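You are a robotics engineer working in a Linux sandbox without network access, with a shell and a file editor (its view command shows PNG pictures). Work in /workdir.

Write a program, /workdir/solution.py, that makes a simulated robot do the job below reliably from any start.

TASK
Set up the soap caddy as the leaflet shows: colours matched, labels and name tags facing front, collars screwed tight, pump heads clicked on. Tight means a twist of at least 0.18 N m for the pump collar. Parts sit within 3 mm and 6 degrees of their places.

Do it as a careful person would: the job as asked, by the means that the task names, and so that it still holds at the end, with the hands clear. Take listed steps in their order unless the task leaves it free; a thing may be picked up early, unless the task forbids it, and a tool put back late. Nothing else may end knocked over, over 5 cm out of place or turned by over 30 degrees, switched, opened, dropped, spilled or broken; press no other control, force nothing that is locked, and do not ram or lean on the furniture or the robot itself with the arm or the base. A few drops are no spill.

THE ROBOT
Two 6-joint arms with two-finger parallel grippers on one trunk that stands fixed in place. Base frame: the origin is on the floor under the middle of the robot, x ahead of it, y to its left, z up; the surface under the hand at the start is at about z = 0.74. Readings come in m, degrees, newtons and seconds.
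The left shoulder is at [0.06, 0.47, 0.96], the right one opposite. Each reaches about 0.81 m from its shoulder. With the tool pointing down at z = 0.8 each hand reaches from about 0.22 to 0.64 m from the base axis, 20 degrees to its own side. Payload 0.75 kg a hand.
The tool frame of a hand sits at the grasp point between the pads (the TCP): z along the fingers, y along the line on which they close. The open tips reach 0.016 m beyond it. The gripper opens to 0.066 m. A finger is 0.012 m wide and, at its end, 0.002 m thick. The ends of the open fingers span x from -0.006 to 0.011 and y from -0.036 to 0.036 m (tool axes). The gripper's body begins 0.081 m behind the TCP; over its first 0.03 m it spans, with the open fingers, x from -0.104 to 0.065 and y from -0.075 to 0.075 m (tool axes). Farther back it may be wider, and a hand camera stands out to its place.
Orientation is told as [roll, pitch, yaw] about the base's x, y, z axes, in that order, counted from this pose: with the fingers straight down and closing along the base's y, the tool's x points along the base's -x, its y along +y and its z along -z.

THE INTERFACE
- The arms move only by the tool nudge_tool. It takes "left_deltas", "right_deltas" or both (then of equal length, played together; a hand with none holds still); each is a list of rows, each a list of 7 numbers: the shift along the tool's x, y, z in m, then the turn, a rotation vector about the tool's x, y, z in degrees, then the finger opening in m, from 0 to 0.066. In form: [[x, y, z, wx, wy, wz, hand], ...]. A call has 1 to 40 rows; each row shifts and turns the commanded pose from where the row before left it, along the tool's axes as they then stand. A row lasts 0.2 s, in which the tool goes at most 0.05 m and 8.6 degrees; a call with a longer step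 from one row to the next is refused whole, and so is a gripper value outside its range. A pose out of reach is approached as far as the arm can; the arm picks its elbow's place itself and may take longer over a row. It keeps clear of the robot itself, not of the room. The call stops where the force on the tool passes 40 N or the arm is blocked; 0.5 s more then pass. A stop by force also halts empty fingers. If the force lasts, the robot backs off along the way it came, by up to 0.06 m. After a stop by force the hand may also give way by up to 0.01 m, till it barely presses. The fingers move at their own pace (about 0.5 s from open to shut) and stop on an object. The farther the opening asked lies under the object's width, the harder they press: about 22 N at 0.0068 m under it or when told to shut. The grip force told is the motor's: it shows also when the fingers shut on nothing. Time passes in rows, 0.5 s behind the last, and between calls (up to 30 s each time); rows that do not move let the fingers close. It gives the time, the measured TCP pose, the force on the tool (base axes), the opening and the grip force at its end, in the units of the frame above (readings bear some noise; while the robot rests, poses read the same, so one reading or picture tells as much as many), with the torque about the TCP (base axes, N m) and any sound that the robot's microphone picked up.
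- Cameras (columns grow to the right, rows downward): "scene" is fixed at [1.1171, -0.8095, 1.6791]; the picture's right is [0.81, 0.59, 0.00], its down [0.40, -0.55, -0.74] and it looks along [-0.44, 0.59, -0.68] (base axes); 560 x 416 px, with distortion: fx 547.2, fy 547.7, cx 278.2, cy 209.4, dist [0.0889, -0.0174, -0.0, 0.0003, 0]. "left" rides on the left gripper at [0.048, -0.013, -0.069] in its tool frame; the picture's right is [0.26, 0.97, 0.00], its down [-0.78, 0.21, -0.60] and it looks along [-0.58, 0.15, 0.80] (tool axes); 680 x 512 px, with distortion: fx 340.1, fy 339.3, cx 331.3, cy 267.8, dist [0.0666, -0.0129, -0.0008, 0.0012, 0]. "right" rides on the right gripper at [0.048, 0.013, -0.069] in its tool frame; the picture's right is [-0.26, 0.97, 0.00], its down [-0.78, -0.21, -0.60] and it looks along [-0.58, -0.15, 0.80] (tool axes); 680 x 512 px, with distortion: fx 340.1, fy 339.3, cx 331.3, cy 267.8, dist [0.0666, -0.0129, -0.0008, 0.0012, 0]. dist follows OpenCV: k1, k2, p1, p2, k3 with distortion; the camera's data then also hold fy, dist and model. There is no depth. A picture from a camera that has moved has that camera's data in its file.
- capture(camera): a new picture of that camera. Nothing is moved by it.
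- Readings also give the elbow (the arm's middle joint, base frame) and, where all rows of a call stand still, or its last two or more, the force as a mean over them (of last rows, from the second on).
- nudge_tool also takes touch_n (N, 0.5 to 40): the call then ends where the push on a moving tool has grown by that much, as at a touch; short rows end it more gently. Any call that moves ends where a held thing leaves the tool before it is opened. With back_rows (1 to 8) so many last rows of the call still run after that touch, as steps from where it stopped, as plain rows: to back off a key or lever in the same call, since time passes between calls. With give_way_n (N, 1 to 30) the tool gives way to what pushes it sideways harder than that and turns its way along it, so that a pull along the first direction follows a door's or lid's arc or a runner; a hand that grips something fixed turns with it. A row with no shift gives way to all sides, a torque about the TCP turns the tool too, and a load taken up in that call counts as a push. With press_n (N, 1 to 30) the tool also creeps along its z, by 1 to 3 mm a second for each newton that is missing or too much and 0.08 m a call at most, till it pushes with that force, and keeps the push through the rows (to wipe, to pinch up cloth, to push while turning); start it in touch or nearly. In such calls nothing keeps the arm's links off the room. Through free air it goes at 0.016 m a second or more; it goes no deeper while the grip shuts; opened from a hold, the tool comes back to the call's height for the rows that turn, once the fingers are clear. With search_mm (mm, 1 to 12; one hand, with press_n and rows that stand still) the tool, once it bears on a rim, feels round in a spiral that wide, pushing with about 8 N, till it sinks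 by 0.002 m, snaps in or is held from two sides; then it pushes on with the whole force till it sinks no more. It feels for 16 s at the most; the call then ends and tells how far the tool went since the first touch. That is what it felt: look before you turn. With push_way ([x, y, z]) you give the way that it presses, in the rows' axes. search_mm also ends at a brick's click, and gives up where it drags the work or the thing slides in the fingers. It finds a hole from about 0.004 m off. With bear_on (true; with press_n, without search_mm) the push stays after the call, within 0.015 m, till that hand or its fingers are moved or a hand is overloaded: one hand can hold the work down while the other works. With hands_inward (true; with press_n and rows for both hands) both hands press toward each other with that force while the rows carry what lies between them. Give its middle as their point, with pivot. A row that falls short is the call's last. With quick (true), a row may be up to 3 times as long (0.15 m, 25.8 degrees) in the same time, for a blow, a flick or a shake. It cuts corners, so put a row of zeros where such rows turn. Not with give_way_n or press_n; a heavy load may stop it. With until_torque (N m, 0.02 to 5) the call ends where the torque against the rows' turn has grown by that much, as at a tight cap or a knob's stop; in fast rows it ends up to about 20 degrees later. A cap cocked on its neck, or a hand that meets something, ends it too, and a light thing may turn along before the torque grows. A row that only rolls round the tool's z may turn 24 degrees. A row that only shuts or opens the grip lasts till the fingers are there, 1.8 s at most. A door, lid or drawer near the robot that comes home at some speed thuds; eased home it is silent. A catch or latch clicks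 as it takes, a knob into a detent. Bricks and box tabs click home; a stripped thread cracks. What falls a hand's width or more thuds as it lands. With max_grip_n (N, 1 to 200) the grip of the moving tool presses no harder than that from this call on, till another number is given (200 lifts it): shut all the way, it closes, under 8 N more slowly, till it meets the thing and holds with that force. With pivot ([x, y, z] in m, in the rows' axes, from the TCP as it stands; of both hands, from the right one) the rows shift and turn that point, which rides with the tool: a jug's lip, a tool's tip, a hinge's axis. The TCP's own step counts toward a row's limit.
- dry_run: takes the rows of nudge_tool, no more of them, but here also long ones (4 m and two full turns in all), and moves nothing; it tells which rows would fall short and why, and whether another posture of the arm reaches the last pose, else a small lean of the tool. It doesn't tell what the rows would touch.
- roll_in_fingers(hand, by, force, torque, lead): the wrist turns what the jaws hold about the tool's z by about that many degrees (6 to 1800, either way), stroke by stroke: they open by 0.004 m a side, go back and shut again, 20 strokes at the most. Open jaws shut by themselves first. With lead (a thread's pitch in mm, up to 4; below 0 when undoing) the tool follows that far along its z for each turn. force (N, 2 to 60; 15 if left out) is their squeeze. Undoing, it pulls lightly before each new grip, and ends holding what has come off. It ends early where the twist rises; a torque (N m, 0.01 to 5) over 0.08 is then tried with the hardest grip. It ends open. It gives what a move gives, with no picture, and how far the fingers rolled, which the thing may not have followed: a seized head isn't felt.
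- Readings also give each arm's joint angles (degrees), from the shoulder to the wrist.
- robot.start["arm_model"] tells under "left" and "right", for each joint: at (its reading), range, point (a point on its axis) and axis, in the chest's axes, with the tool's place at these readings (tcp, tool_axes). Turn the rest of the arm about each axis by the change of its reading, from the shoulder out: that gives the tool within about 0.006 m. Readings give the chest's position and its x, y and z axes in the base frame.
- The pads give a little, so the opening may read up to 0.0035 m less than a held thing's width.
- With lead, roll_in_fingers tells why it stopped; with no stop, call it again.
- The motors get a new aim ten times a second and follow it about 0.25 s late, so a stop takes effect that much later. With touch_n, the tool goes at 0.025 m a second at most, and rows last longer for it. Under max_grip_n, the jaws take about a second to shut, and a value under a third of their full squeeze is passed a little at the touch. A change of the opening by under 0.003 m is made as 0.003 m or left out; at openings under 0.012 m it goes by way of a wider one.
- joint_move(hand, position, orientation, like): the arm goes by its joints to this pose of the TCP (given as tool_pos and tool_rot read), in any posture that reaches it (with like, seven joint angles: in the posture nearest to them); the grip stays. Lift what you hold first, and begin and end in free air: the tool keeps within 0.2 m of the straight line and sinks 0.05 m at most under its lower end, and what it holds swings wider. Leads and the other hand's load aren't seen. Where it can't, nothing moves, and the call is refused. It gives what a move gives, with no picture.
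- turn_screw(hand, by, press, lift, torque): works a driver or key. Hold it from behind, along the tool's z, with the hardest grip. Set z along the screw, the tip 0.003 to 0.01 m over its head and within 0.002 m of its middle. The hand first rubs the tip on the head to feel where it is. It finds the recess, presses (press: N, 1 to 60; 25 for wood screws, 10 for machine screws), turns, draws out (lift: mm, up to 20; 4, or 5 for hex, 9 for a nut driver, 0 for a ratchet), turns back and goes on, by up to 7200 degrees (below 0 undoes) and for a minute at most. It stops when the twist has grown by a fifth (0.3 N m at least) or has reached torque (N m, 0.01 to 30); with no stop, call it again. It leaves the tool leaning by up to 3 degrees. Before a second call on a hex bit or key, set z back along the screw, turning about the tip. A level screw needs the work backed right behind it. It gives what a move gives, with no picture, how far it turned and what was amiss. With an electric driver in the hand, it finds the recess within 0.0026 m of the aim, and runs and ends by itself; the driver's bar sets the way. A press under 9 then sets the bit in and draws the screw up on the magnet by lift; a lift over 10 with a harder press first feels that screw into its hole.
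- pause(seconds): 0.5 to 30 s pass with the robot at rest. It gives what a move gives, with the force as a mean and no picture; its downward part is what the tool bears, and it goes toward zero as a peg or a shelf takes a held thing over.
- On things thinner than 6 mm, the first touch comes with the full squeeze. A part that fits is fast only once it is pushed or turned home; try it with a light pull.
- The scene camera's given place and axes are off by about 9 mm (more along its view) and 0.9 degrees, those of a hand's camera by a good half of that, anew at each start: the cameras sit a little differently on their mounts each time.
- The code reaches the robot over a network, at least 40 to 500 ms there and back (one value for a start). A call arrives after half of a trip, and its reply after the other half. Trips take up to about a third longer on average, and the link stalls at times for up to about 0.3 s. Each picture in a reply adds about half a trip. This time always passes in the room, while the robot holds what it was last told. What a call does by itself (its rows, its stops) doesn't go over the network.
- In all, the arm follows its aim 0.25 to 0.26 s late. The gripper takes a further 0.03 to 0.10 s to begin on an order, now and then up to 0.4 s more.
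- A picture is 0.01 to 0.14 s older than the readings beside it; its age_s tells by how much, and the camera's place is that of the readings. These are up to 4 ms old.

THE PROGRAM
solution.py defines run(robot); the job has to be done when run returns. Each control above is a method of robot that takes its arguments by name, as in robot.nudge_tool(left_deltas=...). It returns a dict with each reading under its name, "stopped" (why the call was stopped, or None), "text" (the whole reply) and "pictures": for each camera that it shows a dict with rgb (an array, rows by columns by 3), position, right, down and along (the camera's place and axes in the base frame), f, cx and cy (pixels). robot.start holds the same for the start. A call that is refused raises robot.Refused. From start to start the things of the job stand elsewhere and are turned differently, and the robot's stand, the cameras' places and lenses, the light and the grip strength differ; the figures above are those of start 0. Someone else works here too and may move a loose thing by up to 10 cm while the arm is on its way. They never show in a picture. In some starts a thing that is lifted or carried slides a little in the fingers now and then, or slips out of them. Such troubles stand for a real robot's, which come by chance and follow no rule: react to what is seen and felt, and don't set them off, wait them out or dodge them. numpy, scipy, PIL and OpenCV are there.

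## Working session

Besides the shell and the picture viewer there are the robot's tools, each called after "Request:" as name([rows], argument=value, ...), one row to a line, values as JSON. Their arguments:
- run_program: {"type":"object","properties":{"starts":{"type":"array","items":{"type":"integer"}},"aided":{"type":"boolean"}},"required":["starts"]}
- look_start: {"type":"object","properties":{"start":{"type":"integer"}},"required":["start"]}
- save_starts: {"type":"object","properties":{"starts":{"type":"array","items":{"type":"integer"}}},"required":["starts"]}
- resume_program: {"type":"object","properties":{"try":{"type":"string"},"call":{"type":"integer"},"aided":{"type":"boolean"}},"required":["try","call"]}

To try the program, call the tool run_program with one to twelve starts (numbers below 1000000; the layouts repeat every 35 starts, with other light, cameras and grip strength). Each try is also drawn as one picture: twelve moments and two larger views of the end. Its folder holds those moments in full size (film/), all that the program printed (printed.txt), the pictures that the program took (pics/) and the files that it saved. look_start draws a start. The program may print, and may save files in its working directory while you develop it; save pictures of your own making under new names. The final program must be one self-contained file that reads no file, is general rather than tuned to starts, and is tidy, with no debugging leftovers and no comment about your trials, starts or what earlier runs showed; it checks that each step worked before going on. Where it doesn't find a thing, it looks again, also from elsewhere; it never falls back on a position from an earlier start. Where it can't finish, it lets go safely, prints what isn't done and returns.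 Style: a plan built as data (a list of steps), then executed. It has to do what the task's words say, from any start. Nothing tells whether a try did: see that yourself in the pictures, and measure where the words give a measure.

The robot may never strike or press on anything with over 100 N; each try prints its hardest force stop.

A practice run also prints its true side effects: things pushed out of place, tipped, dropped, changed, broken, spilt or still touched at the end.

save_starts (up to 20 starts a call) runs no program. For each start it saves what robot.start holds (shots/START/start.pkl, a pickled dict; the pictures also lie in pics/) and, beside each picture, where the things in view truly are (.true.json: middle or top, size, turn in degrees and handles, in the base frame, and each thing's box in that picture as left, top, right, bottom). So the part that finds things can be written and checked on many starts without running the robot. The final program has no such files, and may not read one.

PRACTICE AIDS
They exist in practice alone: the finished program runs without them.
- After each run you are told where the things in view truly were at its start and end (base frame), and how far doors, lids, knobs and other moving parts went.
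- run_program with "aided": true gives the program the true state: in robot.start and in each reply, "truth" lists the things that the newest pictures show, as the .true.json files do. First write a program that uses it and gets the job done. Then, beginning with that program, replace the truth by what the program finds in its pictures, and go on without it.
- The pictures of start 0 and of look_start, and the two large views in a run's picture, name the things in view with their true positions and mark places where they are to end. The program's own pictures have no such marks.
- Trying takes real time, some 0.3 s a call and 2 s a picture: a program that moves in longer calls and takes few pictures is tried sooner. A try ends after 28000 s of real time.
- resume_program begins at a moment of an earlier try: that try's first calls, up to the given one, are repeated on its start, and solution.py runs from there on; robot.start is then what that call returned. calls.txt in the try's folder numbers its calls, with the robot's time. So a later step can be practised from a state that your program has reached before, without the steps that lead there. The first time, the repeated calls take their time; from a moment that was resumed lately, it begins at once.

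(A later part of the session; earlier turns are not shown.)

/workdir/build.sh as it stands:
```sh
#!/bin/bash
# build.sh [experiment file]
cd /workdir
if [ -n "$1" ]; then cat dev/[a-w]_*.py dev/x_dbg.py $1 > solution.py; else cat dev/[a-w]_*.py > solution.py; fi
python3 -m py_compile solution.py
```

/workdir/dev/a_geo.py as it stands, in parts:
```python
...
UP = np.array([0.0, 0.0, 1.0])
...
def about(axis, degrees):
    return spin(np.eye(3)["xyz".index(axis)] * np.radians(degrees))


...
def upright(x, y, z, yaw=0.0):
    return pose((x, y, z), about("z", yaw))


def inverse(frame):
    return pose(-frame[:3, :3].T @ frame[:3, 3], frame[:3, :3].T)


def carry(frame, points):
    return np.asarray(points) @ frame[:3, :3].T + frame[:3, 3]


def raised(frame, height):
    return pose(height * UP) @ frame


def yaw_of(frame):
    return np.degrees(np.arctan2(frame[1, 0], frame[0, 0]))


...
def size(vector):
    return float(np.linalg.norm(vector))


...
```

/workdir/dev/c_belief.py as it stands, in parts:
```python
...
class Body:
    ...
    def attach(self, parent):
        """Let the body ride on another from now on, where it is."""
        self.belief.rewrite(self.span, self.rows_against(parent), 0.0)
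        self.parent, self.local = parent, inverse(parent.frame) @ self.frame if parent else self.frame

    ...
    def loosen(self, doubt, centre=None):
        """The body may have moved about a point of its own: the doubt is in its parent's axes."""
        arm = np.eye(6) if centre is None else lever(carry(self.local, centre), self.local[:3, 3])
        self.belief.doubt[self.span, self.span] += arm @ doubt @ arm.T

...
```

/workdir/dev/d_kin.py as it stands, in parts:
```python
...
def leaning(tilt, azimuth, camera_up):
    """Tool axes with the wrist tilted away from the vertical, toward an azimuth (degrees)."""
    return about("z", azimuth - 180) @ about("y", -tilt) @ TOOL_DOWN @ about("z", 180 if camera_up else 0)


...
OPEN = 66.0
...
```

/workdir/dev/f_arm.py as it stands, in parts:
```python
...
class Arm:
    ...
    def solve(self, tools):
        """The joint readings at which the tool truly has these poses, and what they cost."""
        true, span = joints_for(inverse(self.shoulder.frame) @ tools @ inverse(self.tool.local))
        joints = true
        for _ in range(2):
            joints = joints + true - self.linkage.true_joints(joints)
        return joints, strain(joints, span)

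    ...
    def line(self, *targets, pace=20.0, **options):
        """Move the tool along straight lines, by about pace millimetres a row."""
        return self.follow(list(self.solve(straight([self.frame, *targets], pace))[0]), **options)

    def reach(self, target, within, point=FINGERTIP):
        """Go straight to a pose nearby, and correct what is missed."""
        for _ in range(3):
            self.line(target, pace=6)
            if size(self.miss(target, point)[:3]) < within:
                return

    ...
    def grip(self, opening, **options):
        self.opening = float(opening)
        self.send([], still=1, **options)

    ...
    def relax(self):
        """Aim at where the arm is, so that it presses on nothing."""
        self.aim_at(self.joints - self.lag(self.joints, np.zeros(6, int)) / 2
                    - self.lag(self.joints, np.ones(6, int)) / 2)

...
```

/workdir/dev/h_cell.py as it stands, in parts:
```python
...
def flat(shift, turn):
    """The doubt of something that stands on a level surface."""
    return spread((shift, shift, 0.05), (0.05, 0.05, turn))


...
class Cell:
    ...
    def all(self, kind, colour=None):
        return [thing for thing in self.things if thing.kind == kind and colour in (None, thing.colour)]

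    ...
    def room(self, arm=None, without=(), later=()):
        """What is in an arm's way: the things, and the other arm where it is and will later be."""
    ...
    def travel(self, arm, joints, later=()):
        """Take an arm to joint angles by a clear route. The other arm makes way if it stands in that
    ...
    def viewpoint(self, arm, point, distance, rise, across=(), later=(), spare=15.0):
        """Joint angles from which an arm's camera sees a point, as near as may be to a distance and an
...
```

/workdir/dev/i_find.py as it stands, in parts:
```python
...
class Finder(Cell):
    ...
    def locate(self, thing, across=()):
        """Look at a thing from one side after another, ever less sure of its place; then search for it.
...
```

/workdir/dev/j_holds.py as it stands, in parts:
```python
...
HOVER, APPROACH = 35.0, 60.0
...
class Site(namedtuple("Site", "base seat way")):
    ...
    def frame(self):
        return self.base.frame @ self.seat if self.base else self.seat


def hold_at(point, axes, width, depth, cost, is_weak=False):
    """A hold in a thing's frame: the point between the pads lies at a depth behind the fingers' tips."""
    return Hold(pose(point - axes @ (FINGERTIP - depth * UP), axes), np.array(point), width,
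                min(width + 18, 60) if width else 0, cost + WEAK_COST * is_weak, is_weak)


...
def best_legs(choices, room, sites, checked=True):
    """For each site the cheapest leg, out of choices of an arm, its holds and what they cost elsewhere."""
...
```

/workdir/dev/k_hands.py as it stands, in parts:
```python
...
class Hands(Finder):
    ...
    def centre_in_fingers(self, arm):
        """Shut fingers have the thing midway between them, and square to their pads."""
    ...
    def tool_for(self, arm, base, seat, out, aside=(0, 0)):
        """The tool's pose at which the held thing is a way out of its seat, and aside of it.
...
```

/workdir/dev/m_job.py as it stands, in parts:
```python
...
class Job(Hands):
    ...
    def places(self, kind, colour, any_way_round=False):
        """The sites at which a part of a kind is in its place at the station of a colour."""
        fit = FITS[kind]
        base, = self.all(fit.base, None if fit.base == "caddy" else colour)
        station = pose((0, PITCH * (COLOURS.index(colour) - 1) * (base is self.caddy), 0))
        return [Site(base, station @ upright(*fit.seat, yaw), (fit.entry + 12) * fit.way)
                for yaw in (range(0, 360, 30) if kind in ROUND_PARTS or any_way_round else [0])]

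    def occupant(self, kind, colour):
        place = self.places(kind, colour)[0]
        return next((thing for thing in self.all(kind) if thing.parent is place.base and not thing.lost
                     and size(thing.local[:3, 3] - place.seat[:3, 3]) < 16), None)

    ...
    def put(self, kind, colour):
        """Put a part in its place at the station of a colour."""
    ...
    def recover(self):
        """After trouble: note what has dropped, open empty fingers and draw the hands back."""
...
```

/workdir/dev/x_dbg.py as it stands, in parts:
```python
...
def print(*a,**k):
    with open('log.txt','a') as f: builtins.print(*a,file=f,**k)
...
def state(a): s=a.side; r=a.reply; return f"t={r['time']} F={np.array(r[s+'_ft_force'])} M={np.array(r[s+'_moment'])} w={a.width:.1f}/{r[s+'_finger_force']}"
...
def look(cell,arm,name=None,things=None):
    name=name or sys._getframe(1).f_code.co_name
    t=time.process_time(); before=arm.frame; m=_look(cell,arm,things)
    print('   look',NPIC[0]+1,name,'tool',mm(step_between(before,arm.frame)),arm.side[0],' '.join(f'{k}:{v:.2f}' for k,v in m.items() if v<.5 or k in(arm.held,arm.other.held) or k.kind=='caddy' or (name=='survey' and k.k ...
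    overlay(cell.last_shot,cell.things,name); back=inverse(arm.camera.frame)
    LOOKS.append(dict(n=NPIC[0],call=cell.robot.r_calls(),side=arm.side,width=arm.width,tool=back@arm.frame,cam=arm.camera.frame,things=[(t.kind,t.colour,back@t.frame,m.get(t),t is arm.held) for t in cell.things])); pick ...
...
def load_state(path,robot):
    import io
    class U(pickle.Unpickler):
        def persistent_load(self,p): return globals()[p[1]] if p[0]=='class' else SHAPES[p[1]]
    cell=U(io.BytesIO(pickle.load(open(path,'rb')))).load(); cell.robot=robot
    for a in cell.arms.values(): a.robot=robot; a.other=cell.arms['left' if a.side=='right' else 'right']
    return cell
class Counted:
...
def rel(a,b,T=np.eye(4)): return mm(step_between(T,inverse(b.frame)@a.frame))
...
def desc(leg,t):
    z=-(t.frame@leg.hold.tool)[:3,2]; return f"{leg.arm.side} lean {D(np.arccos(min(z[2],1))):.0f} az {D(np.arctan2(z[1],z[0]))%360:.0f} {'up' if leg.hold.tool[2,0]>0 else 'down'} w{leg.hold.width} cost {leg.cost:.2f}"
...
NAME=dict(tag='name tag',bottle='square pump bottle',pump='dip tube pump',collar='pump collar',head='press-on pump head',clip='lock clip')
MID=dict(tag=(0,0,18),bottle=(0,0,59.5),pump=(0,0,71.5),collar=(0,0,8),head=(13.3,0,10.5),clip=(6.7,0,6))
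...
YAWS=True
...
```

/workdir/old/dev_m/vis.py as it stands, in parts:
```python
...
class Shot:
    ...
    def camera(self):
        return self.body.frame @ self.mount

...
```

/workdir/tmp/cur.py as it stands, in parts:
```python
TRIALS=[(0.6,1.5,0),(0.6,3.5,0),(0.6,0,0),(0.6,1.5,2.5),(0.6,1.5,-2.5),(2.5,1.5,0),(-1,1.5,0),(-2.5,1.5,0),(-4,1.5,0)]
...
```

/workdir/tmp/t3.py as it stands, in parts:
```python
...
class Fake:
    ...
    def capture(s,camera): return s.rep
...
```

View /workdir/tmp/a.png

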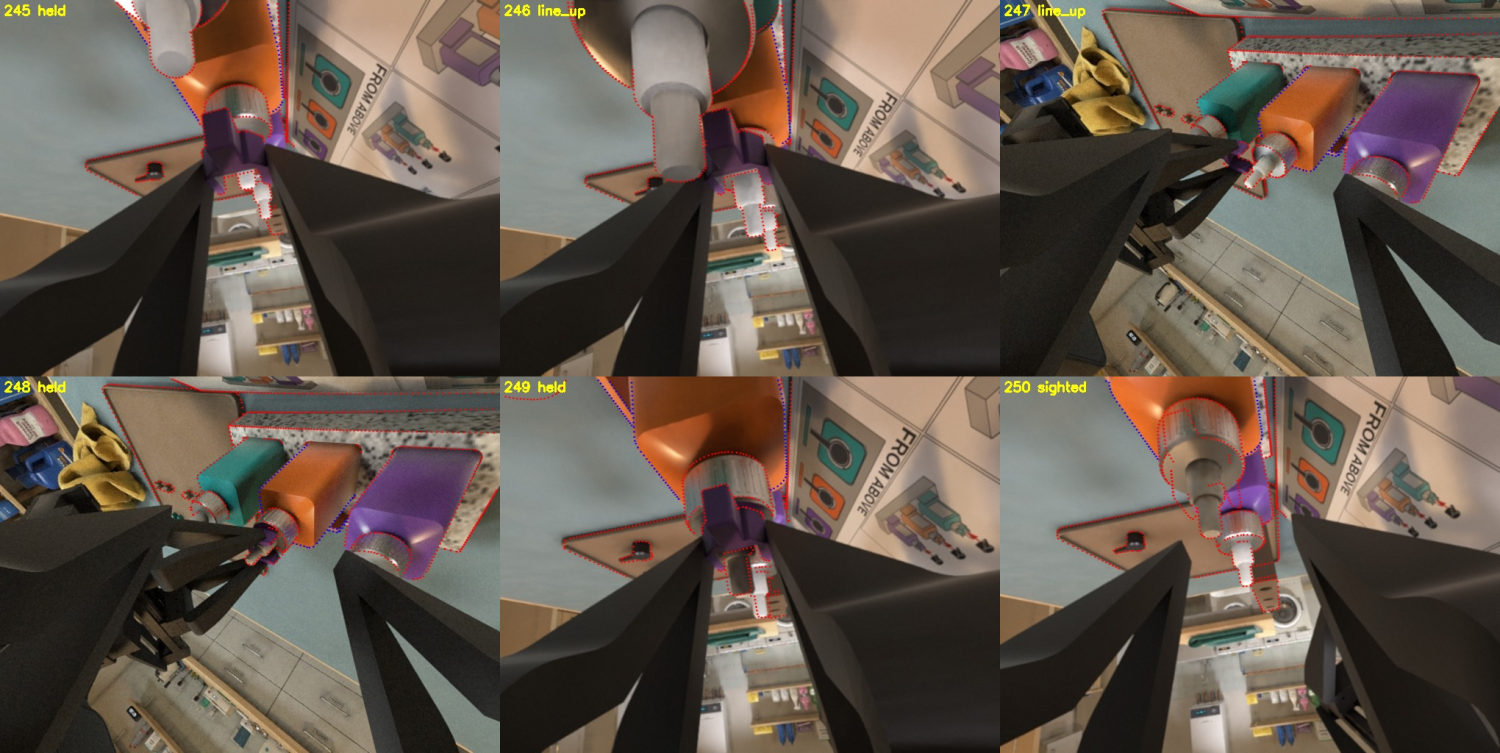

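```bash
cd /workdir; cat > exp/e61.py <<'E'
def truth(cell,tag):
    cell.robot.capture(camera='scene'); T=cell.robot.truth; b=cell.base
    P=[(carry(inverse(cell.K),1000*np.array(u['centre'])),u) for u in T]; out=[]
    q,v=min([(p,u) for p,u in P if u['name']==NAME['bottle']],key=lambda x:size(x[0]-carry(b.frame,MID['bottle'])))
    out.append(f"B({q[0]:.1f},{q[1]:.1f},{q[2]:.1f} t{v['tilt']})")
    for k in ('pump','clip','head'):
        c=[(p,u) for p,u in P if u['name']==NAME[k] and size((p-q)[:2])<35]
        if c:
            p,u=c[0]; a=u['yaw']-90-yaw_of(cell.K); d=p-about('z',a)@MID[k]-q+(0,0,59.5)
            out.append(f"{k}({d[0]:.1f},{d[1]:.1f},{d[2]:.1f} "+(f"y{u['yaw']-v['yaw']:.0f} " if k in('clip','head') else '')+f"t{u['tilt']})")
    print('   T',tag,' '.join(out))
def run(robot):
    robot=Counted(robot); robot.calls=816; cell=load_state('/workdir/runs/057_start170/s22.pkl',robot); robot.truth=robot.start.get('truth',[])
    global YAWS; YAWS=False
    clip,=cell.all('clip','purple'); site=cell.places('clip','purple')[0]; cell.base=site.base
    cell.locate(clip)
    for name in ('press','relax','grip'):
        def wrap(f,name):
            def g(arm,*a,**k):
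                r=f(arm,*a,**k)
                if cell.fine and size((arm.frame-site.frame)[:3,3])<60: truth(cell,name)
                return r
            return g
        setattr(Arm,name,wrap(getattr(Arm,name),name))
    cell.fine=True; truth(cell,'start'); cell.put('head','purple'); truth(cell,'head on'); cell.fine=False
    head=cell.occupant('head','purple'); arm=cell.arms['left']
    for lean,x,force in TRIALS:
      for out,yaw in ((4,8),(0.3,0)):
        try:
            print('TRIAL',lean,x,force,'to',out,yaw)
            holds=[hold_at(np.array((x,0,7.)),leaning(lean,180,up),21.8,3,0) for up in (False,True)]
            leg=best_legs([(arm,holds,0)],cell.room(without=[clip,head]),[site._replace(way=UP)])[0]
            if leg.arm is None: print('   no leg'); break
            hold=leg.hold; print('   ',desc(leg,clip))
            arm.opening=hold.opening
            cell.travel(arm,arm.solve(raised(clip.frame@hold.tool,HOVER+15))[0]); cell.look(arm)
            arm.line(raised(clip.frame@hold.tool,12)); cell.look(arm); arm.reach(clip.frame@hold.tool,1.2); cell.look(arm)
            print('   seen',rel(clip,site.base,site.seat))
            arm.grip(0,max_grip_n=force); truth(cell,f'gripped w{arm.width:.1f}')
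            clip.attach(arm.tool); arm.held,arm.hold=clip,hold; cell.centre_in_fingers(arm); arm.hold=hold._replace(tool=inverse(clip.local))
            arm.reach(raised(cell.tool_for(arm,site.base,site.seat@upright(0,0,0,yaw),out),0.4),0.9,clip.local[:3,3])
            print('   at',rel(clip,site.base,site.seat),state(arm)); truth(cell,'moved')
            arm.relax()
            clip.attach(None); arm.held=None; arm.grip(arm.hold.opening,max_grip_n=200)
            arm.line(raised(arm.frame,HOVER+15),pace=10); truth(cell,'lifted')
            clip.attach(site.base); clip.put(site.base,upright(*clip.local[:2,3],site.seat[2,3],yaw_of(clip.local)),flat(3,6)); head.loosen(flat(0.2,5))
            for a in cell.arms.values():
                q=cell.viewpoint(a,carry(clip.frame,(8,0,6)),130,40,[(1,0,0)],spare=25)
                if q is not None:
                    a.opening=OPEN; cell.travel(a,q); cell.look(a); print('   side',a.side,(a.camera.frame-site.frame)[:3,3].round(),rel(clip,site.base,site.seat),rel(head,site.base)[5])
        except Trouble as e:
            print('TROUBLE',e); cell.recover(); cell.locate(clip)
E
(echo "TRIALS=[(0,0,200),(12,-3,200),(12,-3,4),(24,-3,200),(24,-3,4),(36,-3,200)]"; cat exp/e61.py) > tmp/cur.py; ./build.sh tmp/cur.py
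```

```text
(no output)
```

Request:
resume_program(try="057_start170", call=816, aided=true)

```text
start 170: the program ran to its end; ended at 2254 s after 279 calls; force stops 0; side effects: none; picture: runs/060_start170/film.png
truly, at the start (base frame, m): square pump bottle middle [0.471, -0.143, 0.803], turned 97.0 degrees; name tag middle [0.568, -0.06, 0.762], turned 89.0 degrees; dip tube pump middle [0.459, 0.365, 0.819], turned 89.0 degrees; lock clip middle [0.647, -0.232, 0.75], turned 89.0 degrees; square pump bottle middle [0.473, -0.058, 0.803], turned 83.0 degrees; name tag middle [0.565, -0.23, 0.762], turned 89.0 degrees; dip tube pump middle [0.461, 0.437, 0.819], turned 89.0 degrees; lock clip middle [0.648, -0.147, 0.75], turned 89.0 degrees; square pump bottle middle [0.47, -0.228, 0.803], turned 93.0 degrees; name tag middle [0.566, -0.145, 0.762], turned 89.0 degrees; dip tube pump middle [0.462, 0.509, 0.819], turned 89.0 degrees; lock clip middle [0.65, -0.062, 0.75], turned 89.0 degrees; pump collar middle [0.556, 0.35, 0.752], turned 89.0 degrees; press-on pump head middle [0.649, 0.352, 0.754], turned 104.0 degrees; pump collar middle [0.558, 0.435, 0.752], turned 89.0 degrees; press-on pump head middle [0.651, 0.431, 0.754], turned 79.0 degrees
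truly, at the end (base frame, m): square pump bottle middle [0.462, 0.076, 0.807], turned 88.0 degrees; name tag middle [0.507, 0.074, 0.778], turned 89.0 degrees; dip tube pump middle [0.463, 0.076, 0.827], turned -81.0 degrees; lock clip middle [0.646, -0.232, 0.75], turned 89.0 degrees; square pump bottle middle [0.464, 0.148, 0.807], turned 87.0 degrees; name tag middle [0.509, 0.146, 0.778], turned 89.0 degrees; dip tube pump middle [0.464, 0.148, 0.827], turned -153.0 degrees; lock clip middle [0.648, -0.147, 0.75], turned 89.0 degrees; square pump bottle middle [0.466, 0.22, 0.807], turned 88.0 degrees; name tag middle [0.511, 0.218, 0.778], turned 88.0 degrees; dip tube pump middle [0.465, 0.22, 0.827], turned -153.0 degrees; lock clip middle [0.64, 0.102, 0.75], turned -90.0 degrees; pump collar middle [0.462, 0.076, 0.864], turned 78.0 degrees; press-on pump head middle [0.479, 0.218, 0.897], turned 83.0 degrees; pump collar middle [0.464, 0.148, 0.864], turned 76.0 degrees; press-on pump head middle [0.651, 0.431, 0.754], turned 79.0 degrees
```

```bash
cd /workdir; grep -av "   look" runs/060_start170/log.txt | sed -E 's/\[ +/[/g; s/  +/ /g; s/ t0//g; s/M=.*\] //' | cut -c1-150
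```

```text
 T start B(-52.4,72.8,67.0) pump(0.0,0.0,8.0) clip(1.3,0.1,124.5 y1)
== head left lean 12 az 195 up w23.6 cost 0.09 [-52.93 72.61 145.23] passes 0
 own [-0.06 -0.99 21.59 0.16 0.18 -0.16] [-0.38 -0.05 -4.61 0.43 -1.19 -0.64] truth-belief [1.16 -0.28 -1.25]
 obs [-0.6 -0.98 21.4 0.16 0.95 -0.17] [-0.95 -0.04 -4.54 0.41 -1.96 -0.64] truth-belief [0.54 -0.3 -0.89]
 reach [0.33 0.11 16.79 0.07 0.04 0.12]
 down [0.57 -0.92 10.93 -0.16 -0.14 -0.15]
 T press B(-52.4,72.8,67.0) pump(0.0,0.0,8.0) clip(1.3,0.1,124.5 y1) head(-0.3,-0.3,145.0 y-1 t1)
 press 3 [-0.66 -0.15 7.41 -0.09 -0.13 -0.28] t=1789.9 F=[0.5 -0.7 5.8] w=22.0/32.7
 T press B(-52.4,72.8,67.0) pump(0.0,0.0,8.0) clip(1.3,0.1,124.5 y1) head(0.7,-0.5,143.0 y0 t1)
 press 6 [-0.12 0.11 5.39 -0.03 -0.24 0.06] t=1791.0 F=[-1.2 0.8 12.5] w=22.0/33.0
 ! 1792.2 ['heard: snap']
 T press B(-52.4,72.8,67.0) pump(0.0,0.0,8.0) clip(1.3,0.1,124.5 y1) head(-0.3,-0.5,138.0 y0 t1)
 press 9 [-0.44 0.27 0.58 0.27 0.16 -0.03] t=1792.2 F=[1.2 -0.1 12.4] w=22.0/32.8
 T relax B(-52.4,72.8,68.0) pump(0.0,0.0,7.0) clip(1.3,0.1,123.5 y1) head(0.7,-0.5,137.0 y0 t1)
 T grip B(-52.4,72.8,67.0) pump(0.0,0.0,8.0) clip(1.3,0.1,124.5 y1) head(-0.3,0.5,138.0 y0)
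 seated [-0.44 0.06 0.54 -0.1 -0.42 -0.31] truth-belief [0.55 0.48 -0.35] 855 
 T head on B(-52.4,72.8,67.0) pump(0.0,0.0,8.0) clip(1.3,0.1,124.5 y1) head(-0.3,0.5,138.0 y0)
TRIAL 0 0 200 to 4 8
 left lean 0 az 270 down w21.8 cost 0.00
 seen [0.57 0.1 0.03 -0. -0.01 0.79]
 T gripped w20.8 B(-52.4,72.8,68.0) pump(0.0,0.0,8.0) clip(1.3,0.3,124.5 y0) head(-0.3,-0.5,137.0 y0)
 at [3.68 0.9 0.37 -0.08 -0.15 7.52] t=1822.8 F=[-4.7 2.5 0.3] w=20.8/33.3
 T moved B(-51.4,72.8,68.0 t1) pump(0.0,0.0,8.0 t1) clip(3.3,0.5,124.5 y6) head(1.7,0.6,138.0 y3 t1)
 T lifted B(-52.4,72.8,67.0) pump(-1.0,-0.0,8.0) clip(2.3,0.5,124.5 y6) head(-1.3,-0.3,138.0 y2 t1)
 side right [-14. -148. 146.] [3.68 0.91 -0. -0. -0. 7.53] 5.330297079955888
 side left [-9. 120. 114.] [3.68 0.91 -0. -0. -0. 7.53] 2.253768527158143
TRIAL 0 0 200 to 0.3 0
 left lean 0 az 244 down w21.8 cost 0.00
 seen [3.68 0.91 -0. -0. -0. 7.53]
 T gripped w20.8 B(-52.4,72.8,67.0) clip(2.4,0.1,125.5 y9) head(-1.3,-0.3,138.0 y2)
 at [-0.16 0.66 0.74 -0.07 0.03 -0.1 ] t=1856.7 F=[5.8 -2.6 -0.7] w=20.8/32.8
 T moved B(-53.4,72.8,68.0 t1) clip(0.3,1.0,124.5 y2) head(-2.3,1.0,138.0 y2 t2)
 T lifted B(-52.4,72.8,67.0) clip(5.3,-0.1,124.5 y4) head(-0.3,-0.2,138.0 y3)
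 side right [-18. -150. 148.] [-0.13 0.64 -0. 0. 0. -0.11] 3.2540383947658316
 side left [-15. 119. 115.] [-0.13 0.64 -0. 0. 0. -0.11] 1.679340053579119
TRIAL 12 -3 200 to 4 8
 left lean 12 az 180 down w21.8 cost 0.00
 seen [-0.13 0.64 -0. 0. 0. -0.11]
 T gripped w20.8 B(-52.4,72.8,68.0) pump(-0.0,1.0,8.0) clip(6.3,1.0,123.5 y3) head(-0.3,0.8,137.0 y3)
 at [3.3 1.05 0.42 0.27 -0.17 7.98] t=1889.7 F=[-3.6 2.5 -0.4] w=20.8/32.9
 T moved B(-51.4,72.8,68.0 t1) pump(-1.0,-0.0,8.0 t1) clip(8.3,2.1,124.5 y10 t1) head(0.7,0.5,137.0 y3 t1)
 T lifted B(-52.4,72.8,67.0) pump(-1.0,-0.0,8.0) clip(10.3,1.4,124.5 y8 t6) head(-0.3,-0.5,138.0 y3)
 side right [-15. -149. 146.] [3.16 1.1 -0. -0. -0. 7.99] 3.4296345602197
 side left [31. 119. 116.] [3.16 1.1 -0. -0. -0. 7.99] 2.881504076724637
TRIAL 12 -3 200 to 0.3 0
 left lean 12 az 188 down w21.8 cost 0.00
 seen [3.16 1.1 -0. -0. -0. 7.99]
 T gripped w21.4 B(-52.4,72.8,68.0) pump(-1.0,-0.0,8.0) clip(10.3,1.5,123.5 y7 t5) head(-1.3,0.7,137.0 y2)
 at [1.2 -0.46 0.69 0.18 -0.12 -0.13] t=1929.2 F=[-2.6 1.8 1.7] w=21.4/33.1
 T moved B(-53.4,72.8,68.0 t1) pump(-1.0,-0.0,8.0 t1) clip(9.3,-0.6,124.5 y0 t5) head(-2.2,-0.4,138.0 y-5)
 T lifted B(-52.4,71.8,67.0) pump(-1.0,1.0,8.0) clip(10.3,0.4,124.5 y0 t7) head(-0.2,0.4,138.0 y-4 t1)
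 side right [-16. -151. 149.] [1.31 -0.6 -0. 0. 0. -0.13] -4.601816251207764
 side left [-13. 116. 116.] [1.31 -0.6 -0. 0. 0. -0.13] -5.091251640305589
TRIAL 12 -3 4 to 4 8
 left lean 12 az 179 down w21.8 cost 0.00
 seen [1.31 -0.6 -0. 0. 0. -0.13]
 T gripped w21.7 B(-52.4,71.8,67.0) pump(-1.0,1.0,8.0) clip(10.3,0.4,124.5 y0 t7) head(-0.2,0.4,138.0 y-4 t1)
 at [4.01 0.74 0.12 -0.08 -0.02 7.82] t=1963.4 F=[-4. 1.9 -0.4] w=21.7/2.7
 T moved B(-52.4,72.8,68.0) pump(0.0,0.0,8.0) clip(13.3,1.6,123.5 y8 t7) head(-0.2,0.4,137.0 y-4 t1)
 T lifted B(-52.4,72.8,67.0) pump(0.0,0.0,8.0) clip(13.3,1.6,123.5 y8 t8) head(-0.2,0.4,138.0 y-4 t1)
 side right [-16. -148. 148.] [3.91 0.69 -0. -0. -0. 7.86] -3.4238970626015885
 side left [32. 120. 117.] [3.91 0.69 -0. -0. -0. 7.86] -4.157969158567233
TRIAL 12 -3 4 to 0.3 0
 left lean 12 az 187 down w21.8 cost 0.00
 seen [3.91 0.69 -0. -0. -0. 7.86]
 T gripped w23.2 B(-52.4,72.8,68.0) pump(0.0,0.0,8.0) clip(13.3,1.6,122.5 y8 t8) head(-0.2,0.4,137.0 y-4 t1)
 at [0.25 -0.13 0.6 0.06 0.06 -0.03] t=2003.9 F=[4.9 -3.3 -0.4] w=22.6/2.4
 T moved B(-53.4,72.8,68.0 t1) pump(-1.0,-0.0,8.0 t1) clip(12.3,1.7,123.5 y7 t8) head(-1.2,-0.4,138.0 y-5)
 T lifted B(-52.4,72.8,67.0) pump(-1.0,-0.0,8.0) clip(13.3,0.6,123.5 y8 t9) head(-0.2,-0.6,138.0 y-4)
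 side right [-19. -150. 147.] [0.15 -0.05 -0. 0. 0. -0.04] -4.5609873170224
 side left [-12. 118. 115.] [0.15 -0.05 -0. 0. 0. -0.04] -5.147993772356715
TRIAL 24 -3 200 to 4 8
 left lean 24 az 179 down w21.8 cost 0.00
 seen [0.15 -0.05 -0. 0. 0. -0.04]
 T gripped w21.1 B(-53.4,73.8,68.0 t1) pump(0.0,0.0,8.0 t1) clip(15.3,1.7,122.5 y7 t11) head(-0.3,1.4,138.0 y-4 t1)
 at [3.65 -0.16 0.29 -0.08 0.08 7.91] t=2043.4 F=[3.3 -2.9 0.4] w=21.1/33.2
 T moved B(-51.4,71.8,68.0 t1) pump(-0.0,1.0,8.0 t1) head(1.7,0.6,138.0 y3 t1)
 T lifted B(-52.4,72.8,67.0) pump(-1.0,-0.0,8.0) head(-0.3,-0.5,139.0 y4 t1)
 side right [-15. -149. 148.] [3.65 0.13 -0. -0. -0. 7.92] 4.930956094226311
 side left [32. 118. 119.] [3.65 0.13 -0. -0. -0. 7.92] 2.3192842189332254
TRIAL 24 -3 200 to 0.3 0
 left lean 24 az 187 down w21.8 cost 0.00
 seen [3.65 0.13 -0. -0. -0. 7.92]
 T gripped w20.5 B(-52.4,71.8,68.0) pump(-1.0,1.0,7.0) head(-1.3,0.5,138.0 y4 t1)
 at [-0.01 0.01 0.57 0.07 0.01 0.33] t=2081.2 F=[3.8 -3.8 -1.7] w=20.5/32.9
 T moved B(-53.4,72.8,68.0 t2) pump(-2.0,-0.0,8.0 t2) head(-3.2,0.3,138.0 y-4 t1)
 T lifted B(-52.4,71.8,67.0) pump(-1.0,1.0,8.0) head(-0.2,0.4,139.0 y-4 t2)
 side right [-19. -149. 147.] [-0.06 -0.02 -0. 0. -0. 0.25] -3.460271607792721
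 side left [29. 117. 116.] [-0.06 -0.02 -0. 0. -0. 0.25] -4.387640896045021
TRIAL 24 -3 4 to 4 8
 left lean 24 az 180 down w21.8 cost 0.00
 seen [-0.06 -0.02 -0. 0. -0. 0.25]
 T gripped w22.0 B(-52.4,71.8,67.0) pump(-1.0,-0.0,8.0) head(-0.2,0.4,139.0 y-4 t1)
 at [3.83 -0.23 0.18 -0.12 -0.12 7.84] t=2120.7 F=[-3.4 3. 2.5] w=22.0/3.3
 T moved B(-51.4,71.8,68.0 t2) pump(-0.0,1.0,8.0 t2) head(2.7,0.8,138.0 y2 t1)
 T lifted B(-52.4,71.8,67.0) pump(-1.0,1.0,8.0) head(-0.3,0.8,139.0 y3 t1)
 side right [-16. -149. 150.] [3.74 -0.12 -0. 0. -0. 7.91] 2.914646427482466
 side left [32. 118. 119.] [3.74 -0.12 -0. 0. -0. 7.91] 1.0906814709877846
TRIAL 24 -3 4 to 0.3 0
 left lean 24 az 188 down w21.8 cost 0.00
 seen [3.74 -0.12 -0. 0. -0. 7.91]
 T gripped w21.1 B(-52.4,71.8,67.0) pump(-1.0,-0.0,8.0) head(-0.3,0.8,139.0 y2 t1)
 at [0.56 0.42 1.06 -0.42 -0.05 0.4 ] t=2160.8 F=[4.7 -3.3 -1. ] w=21.1/3.6
 T moved B(-53.4,72.8,68.0 t2) pump(-1.0,-0.0,8.0 t2) head(-3.2,0.3,138.0 y-4 t1)
 T lifted B(-52.4,71.8,67.0) pump(-1.0,1.0,8.0) head(-0.2,0.4,139.0 y-4 t1)
 side right [-20. -149. 146.] [0.57 0.17 -0. 0. -0. 0.36] -4.239663862735724
 side left [29. 117. 116.] [0.57 0.17 -0. 0. -0. 0.36] -4.69557986867149
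TRIAL 36 -3 200 to 4 8
 left lean 36 az 180 down w21.8 cost 0.01
 seen [0.57 0.17 -0. 0. -0. 0.36]
 T gripped w21.1 B(-52.4,71.8,68.0) pump(-0.0,1.0,7.0) head(-0.2,0.4,138.0 y-4)
 at [4.41 0.61 0.74 0.38 -0. 7.68] t=2200.7 F=[-3.8 2. 0.1] w=21.1/33.4
 T moved B(-51.4,72.8,68.0 t2) pump(1.0,0.0,8.0 t2) head(2.7,-0.2,138.0 y2)
 T lifted B(-52.4,71.8,67.0) pump(-1.0,1.0,8.0) head(-0.3,0.8,139.0 y3 t2)
 side right [-17. -172. 116.] [4.58 -0.29 -0. 0. -0. 7.73] 6.506567139718611
 side left [-4. -93. 137.] [4.58 -0.29 -0. 0. -0. 7.73] 4.264507406500825
TRIAL 36 -3 200 to 0.3 0
 left lean 36 az 187 down w21.8 cost 0.01
 seen [4.58 -0.29 -0. 0. -0. 7.73]
 T gripped w21.1 B(-52.4,71.8,68.0 t1) pump(0.0,0.0,8.0 t1) head(-0.3,-0.2,138.0 y3 t2)
 at [-0.24 0.71 0.36 -0.14 0.13 0.37] t=2235.6 F=[3.9 -3.8 -1.8] w=21.1/33.7
 T moved B(-54.4,72.8,68.0 t2) pump(-1.0,1.0,8.0 t2) head(-3.2,0.6,139.0 y-5 t2)
 T lifted B(-52.4,72.8,67.0) pump(-1.0,-0.0,8.0) head(-0.2,-0.4,139.0 y-5)
 side right [-18. -148. 147.] [0.13 1.17 -0. 0. -0. 0.21] -4.676376229303879
 side left [28. 118. 120.] [0.13 1.17 -0. 0. -0. 0.21] -5.4213032737801
```

```bash
cd /workdir; cat tmp/ld.py; cat dev/c_belief.py
```

```text
from stub import *
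import io
def load_state(path):
    class U(pickle.Unpickler):
        def persistent_load(self,p): return globals()[p[1]] if p[0]=='class' else SHAPES[p[1]]
        def find_class(self,m,n): return globals()[n] if n in globals() and isinstance(globals()[n],type) and not m.startswith('numpy') else super().find_class(m,n)
    cell=U(io.BytesIO(pickle.load(open(path,'rb')))).load()
    for a in cell.arms.values(): a.other=cell.arms['left' if a.side=='right' else 'right']
    return cell


# ---------------------------------------------------------------------- what is known, and how well

SCREEN_MARGINS = {"caddy": -2.0, "tray": None, "holder": None}


class Belief:
    """The bodies whose poses are estimated, and the joint covariance of their errors."""

    def __init__(self):
        self.bodies, self.doubt = [], np.zeros((0, 0))

    def add(self, body, doubt):
        body.span = slice(len(self.doubt), len(self.doubt) + len(doubt))
        self.bodies.append(body)
        self.doubt = block_diag(self.doubt, doubt)

    def drop_from(self, body):
        """Forget a body and all that were added after it."""
        self.bodies, self.doubt = self.bodies[:self.bodies.index(body)], self.doubt[:body.span.start, :body.span.start]

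    def keep(self):
        return self.doubt.copy(), [dict(vars(body)) for body in self.bodies]

    def restore(self, kept):
        self.doubt = kept[0].copy()
        for body, state in zip(self.bodies, kept[1]):
            vars(body).update(state)

    def correct(self, step):
        for body in self.bodies:
            if step[body.span].any():
                body.correct(step[body.span])

    def rewrite(self, span, rows, noise):
        """Make a part of the errors a linear mix of all of them, plus fresh noise."""
        cross = rows @ self.doubt
        self.doubt[span], self.doubt[:, span] = cross, cross.T
        self.doubt[span, span] = cross @ rows.T + noise

    def measure(self, rows, misses, noise):
        """Take in measurements that are linear in the errors."""
        cross = self.doubt @ rows.T
        gain = np.linalg.solve(rows @ cross + noise, cross.T).T
        self.correct(gain @ misses)
        self.doubt -= gain @ cross.T
        self.doubt = (self.doubt + self.doubt.T) / 2


class Body:
    """Something with an estimated pose in the frame of its parent, or of the world if it has none."""

    def __init__(self, belief, parent, local, doubt, shape=None, tone=None):
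        self.belief, self.parent, self.local, self.shape, self.tone = belief, parent, local, shape, tone
        belief.add(self, doubt)

    @property
    def frame(self):
        return self.parent.frame @ self.local if self.parent else self.local

    def correct(self, step):
        self.local = shifted(self.local, step)

    def own_rows(self):
        return np.eye(6)

    def rows(self, point):
        """How the belief's errors shift a point of this body, and turn the body, in the world's axes."""
        rows = self.parent.rows(point) if self.parent else np.zeros((6, len(self.belief.doubt)))
        axes = np.kron(np.eye(2), self.parent.frame[:3, :3]) if self.parent else np.eye(6)
        rows[:, self.span] += lever(self.frame[:3, 3], point) @ axes @ self.own_rows()
        return rows

    def rows_against(self, other, point=None):
        """The same for the motion against another body or the world, in that body's axes."""
        point = self.frame[:3, 3] if point is None else point
        if other is None:
            return self.rows(point)
        return np.kron(np.eye(2), other.frame[:3, :3].T) @ (self.rows(point) - other.rows(point))

    def doubt_against(self, other):
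        """How far, as a standard deviation, the body's outskirts may be off."""
        rows = self.rows_against(other, carry(self.frame, self.shape.middle))
        rows[3:] *= 0.6 * self.shape.radius
        return np.sqrt(np.abs(np.linalg.eigvalsh(rows @ self.belief.doubt @ rows.T)[-1]))

    def attach(self, parent):
        """Let the body ride on another from now on, where it is."""
        self.belief.rewrite(self.span, self.rows_against(parent), 0.0)
        self.parent, self.local = parent, inverse(parent.frame) @ self.frame if parent else self.frame

    def put(self, parent, local, doubt):
        """Forget what was known of the body and start again."""
        self.parent, self.local = parent, local
        self.belief.rewrite(self.span, np.zeros((6, len(self.belief.doubt))), doubt)

    def loosen(self, doubt, centre=None):
        """The body may have moved about a point of its own: the doubt is in its parent's axes."""
        arm = np.eye(6) if centre is None else lever(carry(self.local, centre), self.local[:3, 3])
        self.belief.doubt[self.span, self.span] += arm @ doubt @ arm.T

    def rides_on(self, other):
        return self.parent is not None and (self.parent is other or self.parent.rides_on(other))


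class Shot:
    """A view and the body of its camera; and the hands (with margins) and things that may hide others in it."""

    def __init__(self, view, camera, hands=(), things=()):
        self.view, self.camera, self.hands, self.things = view, camera, hands, things

    def frozen(self):
        """The same shot with its camera and the hands left where they are now, to use when the arms have moved."""
        belief = self.camera.belief
        camera = Body(belief, self.camera, np.eye(4), spread(0, 0))
        camera.attach(None)
        hands = [(Body(belief, camera, inverse(camera.frame) @ hand.frame, np.zeros((0, 0)), hand.shape), margin)
                 for hand, margin in self.hands]
        return Shot(self.view, camera, hands, self.things)

    def screens(self, body):
        """The shapes that may hide a body, with their frames as the camera has them, and their margins."""
        back = inverse(self.camera.frame)
        others = [*self.hands, *[(thing, SCREEN_MARGINS.get(thing.kind, 0.4)) for thing in self.things if not thing.lost]]
        return [(other.shape, back @ other.frame, margin) for other, margin in others
                if other is not body and margin is not None]

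    def may_show(self, body):
        middle = carry(inverse(self.camera.frame) @ body.frame, body.shape.middle)
        half_view = self.view.size / 2 / self.view.focal
        return (np.abs(middle[:2]) - 1.1 * half_view * middle[2] < 1.5 * body.shape.radius).all()

    def outline(self, body, spacing=4.0):
        return Outline(self.view, body.shape, body.tone, inverse(self.camera.frame) @ body.frame, self.screens(body), spacing)

    def whole_outline(self, body, frame, spacing=4.0):
        """The outline of a body at a pose, also where it is hidden or beyond the picture's border."""
        return Outline(self.view, body.shape, body.tone, inverse(self.camera.frame) @ frame, (), spacing, -1e4)

    def share_shown(self, body):
        return len(self.outline(body)) / max(len(self.whole_outline(body, body.frame)), 1)

    def outlines(self, bodies, spacing):
        """The outlines that show, and how the belief's errors move their bodies before the camera."""
        found = [(self.outline(body, spacing=spacing), body) for body in bodies]
        return [(outline, body.rows_against(self.camera)) for outline, body in found if len(outline) >= 4]


def pixel_modes(belief, outlines):
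    """The ways in which the belief lets outlines move, largest first: their sizes in pixels, and for one
    standard deviation of each the shifts of the pixels and the step of the belief."""
    rows = np.vstack([moves for _, moves in outlines])
    cross = belief.doubt @ rows.T
    values, vectors = np.linalg.eigh(rows @ cross)
    values, vectors = values[values > 1e-10], vectors[:, values > 1e-10]
    root = vectors * np.sqrt(values)
    shifts = [outline.flow @ root[6 * k:6 * k + 6] for k, (outline, _) in enumerate(outlines)]
    flat = np.vstack(shifts).reshape(-1, len(values))
    powers, modes = np.linalg.eigh(2 * flat.T @ flat / len(flat))
    modes = modes[:, ::-1]
    return (np.sqrt(np.abs(powers[::-1])), [shift @ modes for shift in shifts],
            cross @ (vectors / np.sqrt(values)) @ modes)


def search(belief, shot, bodies):
    """Steps of the belief that lay the bodies' outlines on the picture, from a coarse grid: the best one,
    and if the grid is wide the next best peaks too. There are none if the doubt is too small to need them."""
    outlines = shot.outlines(bodies, 9.0 if len(bodies) > 1 else 5.0)
    sizes, shifts, steps = pixel_modes(belief, outlines) if outlines else (np.zeros(0), None, None)
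    sizes = sizes[:3][sizes[:3] > 1.5]
    if not len(sizes):
        return []
    pitch = max(3.0, (np.prod(6 * sizes) / 8000) ** (1 / len(sizes)))
    axes = [np.arange(-int(3 * s / pitch), int(3 * s / pitch) + 1) * pitch / s for s in sizes]
    grid = np.stack(np.meshgrid(*axes), -1).reshape(-1, len(sizes))
    grid = grid[(grid ** 2).sum(1) < 11]
    score = sum(outline.scores(outline.pixels + np.einsum("nim,gm->gni", shift[..., :len(sizes)], grid),
                               2.0 if pitch < 5 else 3.0) for (outline, _), shift in zip(outlines, shifts))
    score, peaks = score * (1 - 0.015 * (grid ** 2).sum(1)), []
    while len(peaks) < min(len(grid) / 600, 8) and score.max() > -1:
        peaks.append(grid[score.argmax()])
        score[np.linalg.norm((grid - peaks[-1]) * sizes, axis=1) < 12] = -1
    return [steps[:, :len(sizes)] @ peak for peak in peaks]


def adjust(belief, shot, bodies, widths, start=None):
    """Correct the belief till the bodies' outlines lie on the picture's edges.

    widths: how far off an edge may be, in pixels, round by round; start: a first step to begin from.
    """
    moved = np.zeros(len(belief.doubt)) if start is None else start
    belief.correct(moved)
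    for width in widths:
        outlines = shot.outlines(bodies, 4.0 if width < 3 else 7.0)
        if not outlines:
            return
        peaks = [outline.peaks(int(2.5 * width + 2)) for outline, _ in outlines]
        rows = np.vstack([moves for _, moves in outlines])
        cross = belief.doubt @ rows.T
        prior, so_far = rows @ cross, rows @ moved
        step = np.zeros(len(rows))
        for _ in range(5):
            normals, pulls = [], []
            for (outline, _), (offsets, weights), own in zip(outlines, peaks, step.reshape(-1, 6)):
                miss = offsets - (outline.pull @ own)[:, None]
                share = weights * np.exp(-0.5 * (miss / width) ** 2)
                share /= (share.sum(1, keepdims=True) + 0.15) * 3 * width ** 2
                normals.append(outline.pull.T @ (outline.pull * share.sum(1)[:, None]))
                pulls.append(outline.pull.T @ (share * offsets).sum(1))
            normal = block_diag(*normals)
            force = np.linalg.solve(np.eye(len(rows)) + normal @ prior, np.concatenate(pulls) + normal @ so_far)
            step = prior @ force - so_far
        belief.correct(cross @ force - moved)
        moved = cross @ force
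    belief.doubt -= cross @ np.linalg.solve(2 * np.eye(len(rows)) + normal @ prior, normal @ cross.T)
    belief.doubt = (belief.doubt + belief.doubt.T) / 2


def settle(belief, shot, bodies):
    """Correct the belief by a picture of some bodies, from the start that ends best. Returns their matches."""
    kept, fits = belief.keep(), []
    for start in search(belief, shot, bodies) or [None]:
        belief.restore(kept)
        adjust(belief, shot, bodies, (2.5, 1.6, 1.2, 1) if start is None else (5, 3, 2, 1.4, 1), start)
        outlines = [shot.outline(body) for body in bodies]
        matches = [outline.match() for outline in outlines]
        fits.append((np.average(matches, weights=[len(each) + 1 for each in outlines]), matches, belief.keep()))
    _, matches, best = max(fits, key=lambda fit: fit[0])
    belief.restore(best)
    return dict(zip(bodies, matches))
```

```bash
cd /workdir; sed -n 1,60p dev/d_kin.py; grep -ah "^   stroke" runs/05[47]_*/log.txt | awk '{printf "%s%s/%d ", substr($2,1,1),$3,$4+0.5}'
```

```text
# ---------------------------------------------------------------------- the arms' geometry

SIGN = {"right": 1, "left": -1}
UPPER_ARM, FOREARM, HAND = 305.94, 300.0, 199.7
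ELBOW_BEND = np.radians(78.69)
JOINT_AXIS = (2, 1, 1, 0, 1, 0)
LIMITS = np.radians([[-110, -104, 2, -175, 0, -175], [110, 70, 150, 175, 126, 175]])
LONGEST_SPAN = 600.0
TOOL_DOWN = np.diag([-1.0, 1.0, -1.0])
TOOL_IN_LINK = pose((HAND, 0, 0), about("y", 90))


def chain(joints):
    """The frames of the six links and of the tool, from the shoulder, for one set of angles or many."""
    angles = np.moveaxis(joints + np.array([0, -ELBOW_BEND, ELBOW_BEND - np.pi / 2, 0, 0, 0]), -1, 0)
    frames = [np.eye(4)]
    for angle, axis, length in zip(angles, JOINT_AXIS, (0, 0, UPPER_ARM, FOREARM, 0, 0)):
        link = np.tile(pose((length, 0, 0)), np.shape(angle) + (1, 1))
        a, b = (axis + 1) % 3, (axis + 2) % 3
        link[..., a, a] = link[..., b, b] = np.cos(angle)
        link[..., b, a], link[..., a, b] = np.sin(angle), -np.sin(angle)
        frames.append(frames[-1] @ link)
    return frames[1:] + [frames[-1] @ TOOL_IN_LINK]


def jacobian(frames):
    """How the joints shift the tool (rows 0-2) and turn it (rows 3-5)."""
    axes = np.array([frame[:3, axis] for frame, axis in zip(frames, JOINT_AXIS)])
    return np.c_[np.cross(axes, frames[6][:3, 3] - np.array([frame[:3, 3] for frame in frames[:6]])), axes].T


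def joints_for(tools):
    """The joint angles for tool poses (from the shoulder), and the distances to the wrist that they ask for."""
    wrist = tools[..., :3, 3] - HAND * tools[..., :3, 2]
    span = np.linalg.norm(wrist, axis=-1)
    reach = np.clip(span, 100, UPPER_ARM + FOREARM - 1e-3)
    waist, slope = np.arctan2(wrist[..., 1], wrist[..., 0]), np.arcsin(wrist[..., 2] / span)
    upper = slope + np.arccos((UPPER_ARM ** 2 + reach ** 2 - FOREARM ** 2) / (2 * UPPER_ARM * reach))
    lower = slope - np.arccos((FOREARM ** 2 + reach ** 2 - UPPER_ARM ** 2) / (2 * FOREARM * reach))
    along = np.stack([np.cos(waist) * np.cos(lower), np.sin(waist) * np.cos(lower), np.sin(lower)], -1)
    across = np.stack([-np.sin(waist), np.cos(waist), 0 * waist], -1)
    hand = np.stack([along, across, np.cross(along, across)], -2) @ tools[..., :3, :3] @ TOOL_IN_LINK[:3, :3].T
    shoulder = ELBOW_BEND - upper
    return np.stack([waist, shoulder, np.pi / 2 - shoulder - lower, np.arctan2(hand[..., 1, 0], -hand[..., 2, 0]),
                     np.arccos(np.clip(hand[..., 0, 0], -1, 1)), np.arctan2(hand[..., 0, 1], hand[..., 0, 2])],
                    -1), span


def strain(joints, span):
    """A cost that grows toward the joints' limits and the stretched arm, and is endless too near them."""
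    room = np.degrees(np.minimum(joints - LIMITS[0], LIMITS[1] - joints)) / [8, 2.5, 5, 7, 10, 7]
    cost = (np.maximum(3 - room, 0) ** 2).sum(-1) / 4 + np.maximum(span - 565, 0) ** 2 / 1200
    return np.where((room.min(-1) > 1) & (span < LONGEST_SPAN), cost, np.inf)


def leaning(tilt, azimuth, camera_up):
    """Tool axes with the wrist tilted away from the vertical, toward an azimuth (degrees)."""
    return about("z", azimuth - 180) @ about("y", -tilt) @ TOOL_DOWN @ about("z", 180 if camera_up else 0)
r29/30 l18/30 l18/30 l30/24 r37/6 r30/24 l33/18 r37/0 r34/18 l30/24 r22/36 l27/24 l37/6 l37/12 l37/0 l37/0 r26/36 l24/30 l34/12 r23/36 l26/30 l37/12 r22/30 l25/30 l36/12 l32/18 l37/0 l37/0 r37/12 l37/0 l37/0 r37/12 r27/30 l33/18 r37/12 l37/6 l37/0 l37/0 l37/0 l37/0 l37/0 r37/0 r31/24 l32/18 r37/6 r27/30 l37/12 r26/24 l19/30 l29/24 r37/6 r26/24 l31/24 r37/12 l26/30 l37/12 l25/30 l37/12 l37/0 l37/6 l37/0 l37/0 r25/36 l24/30 l34/12 
```

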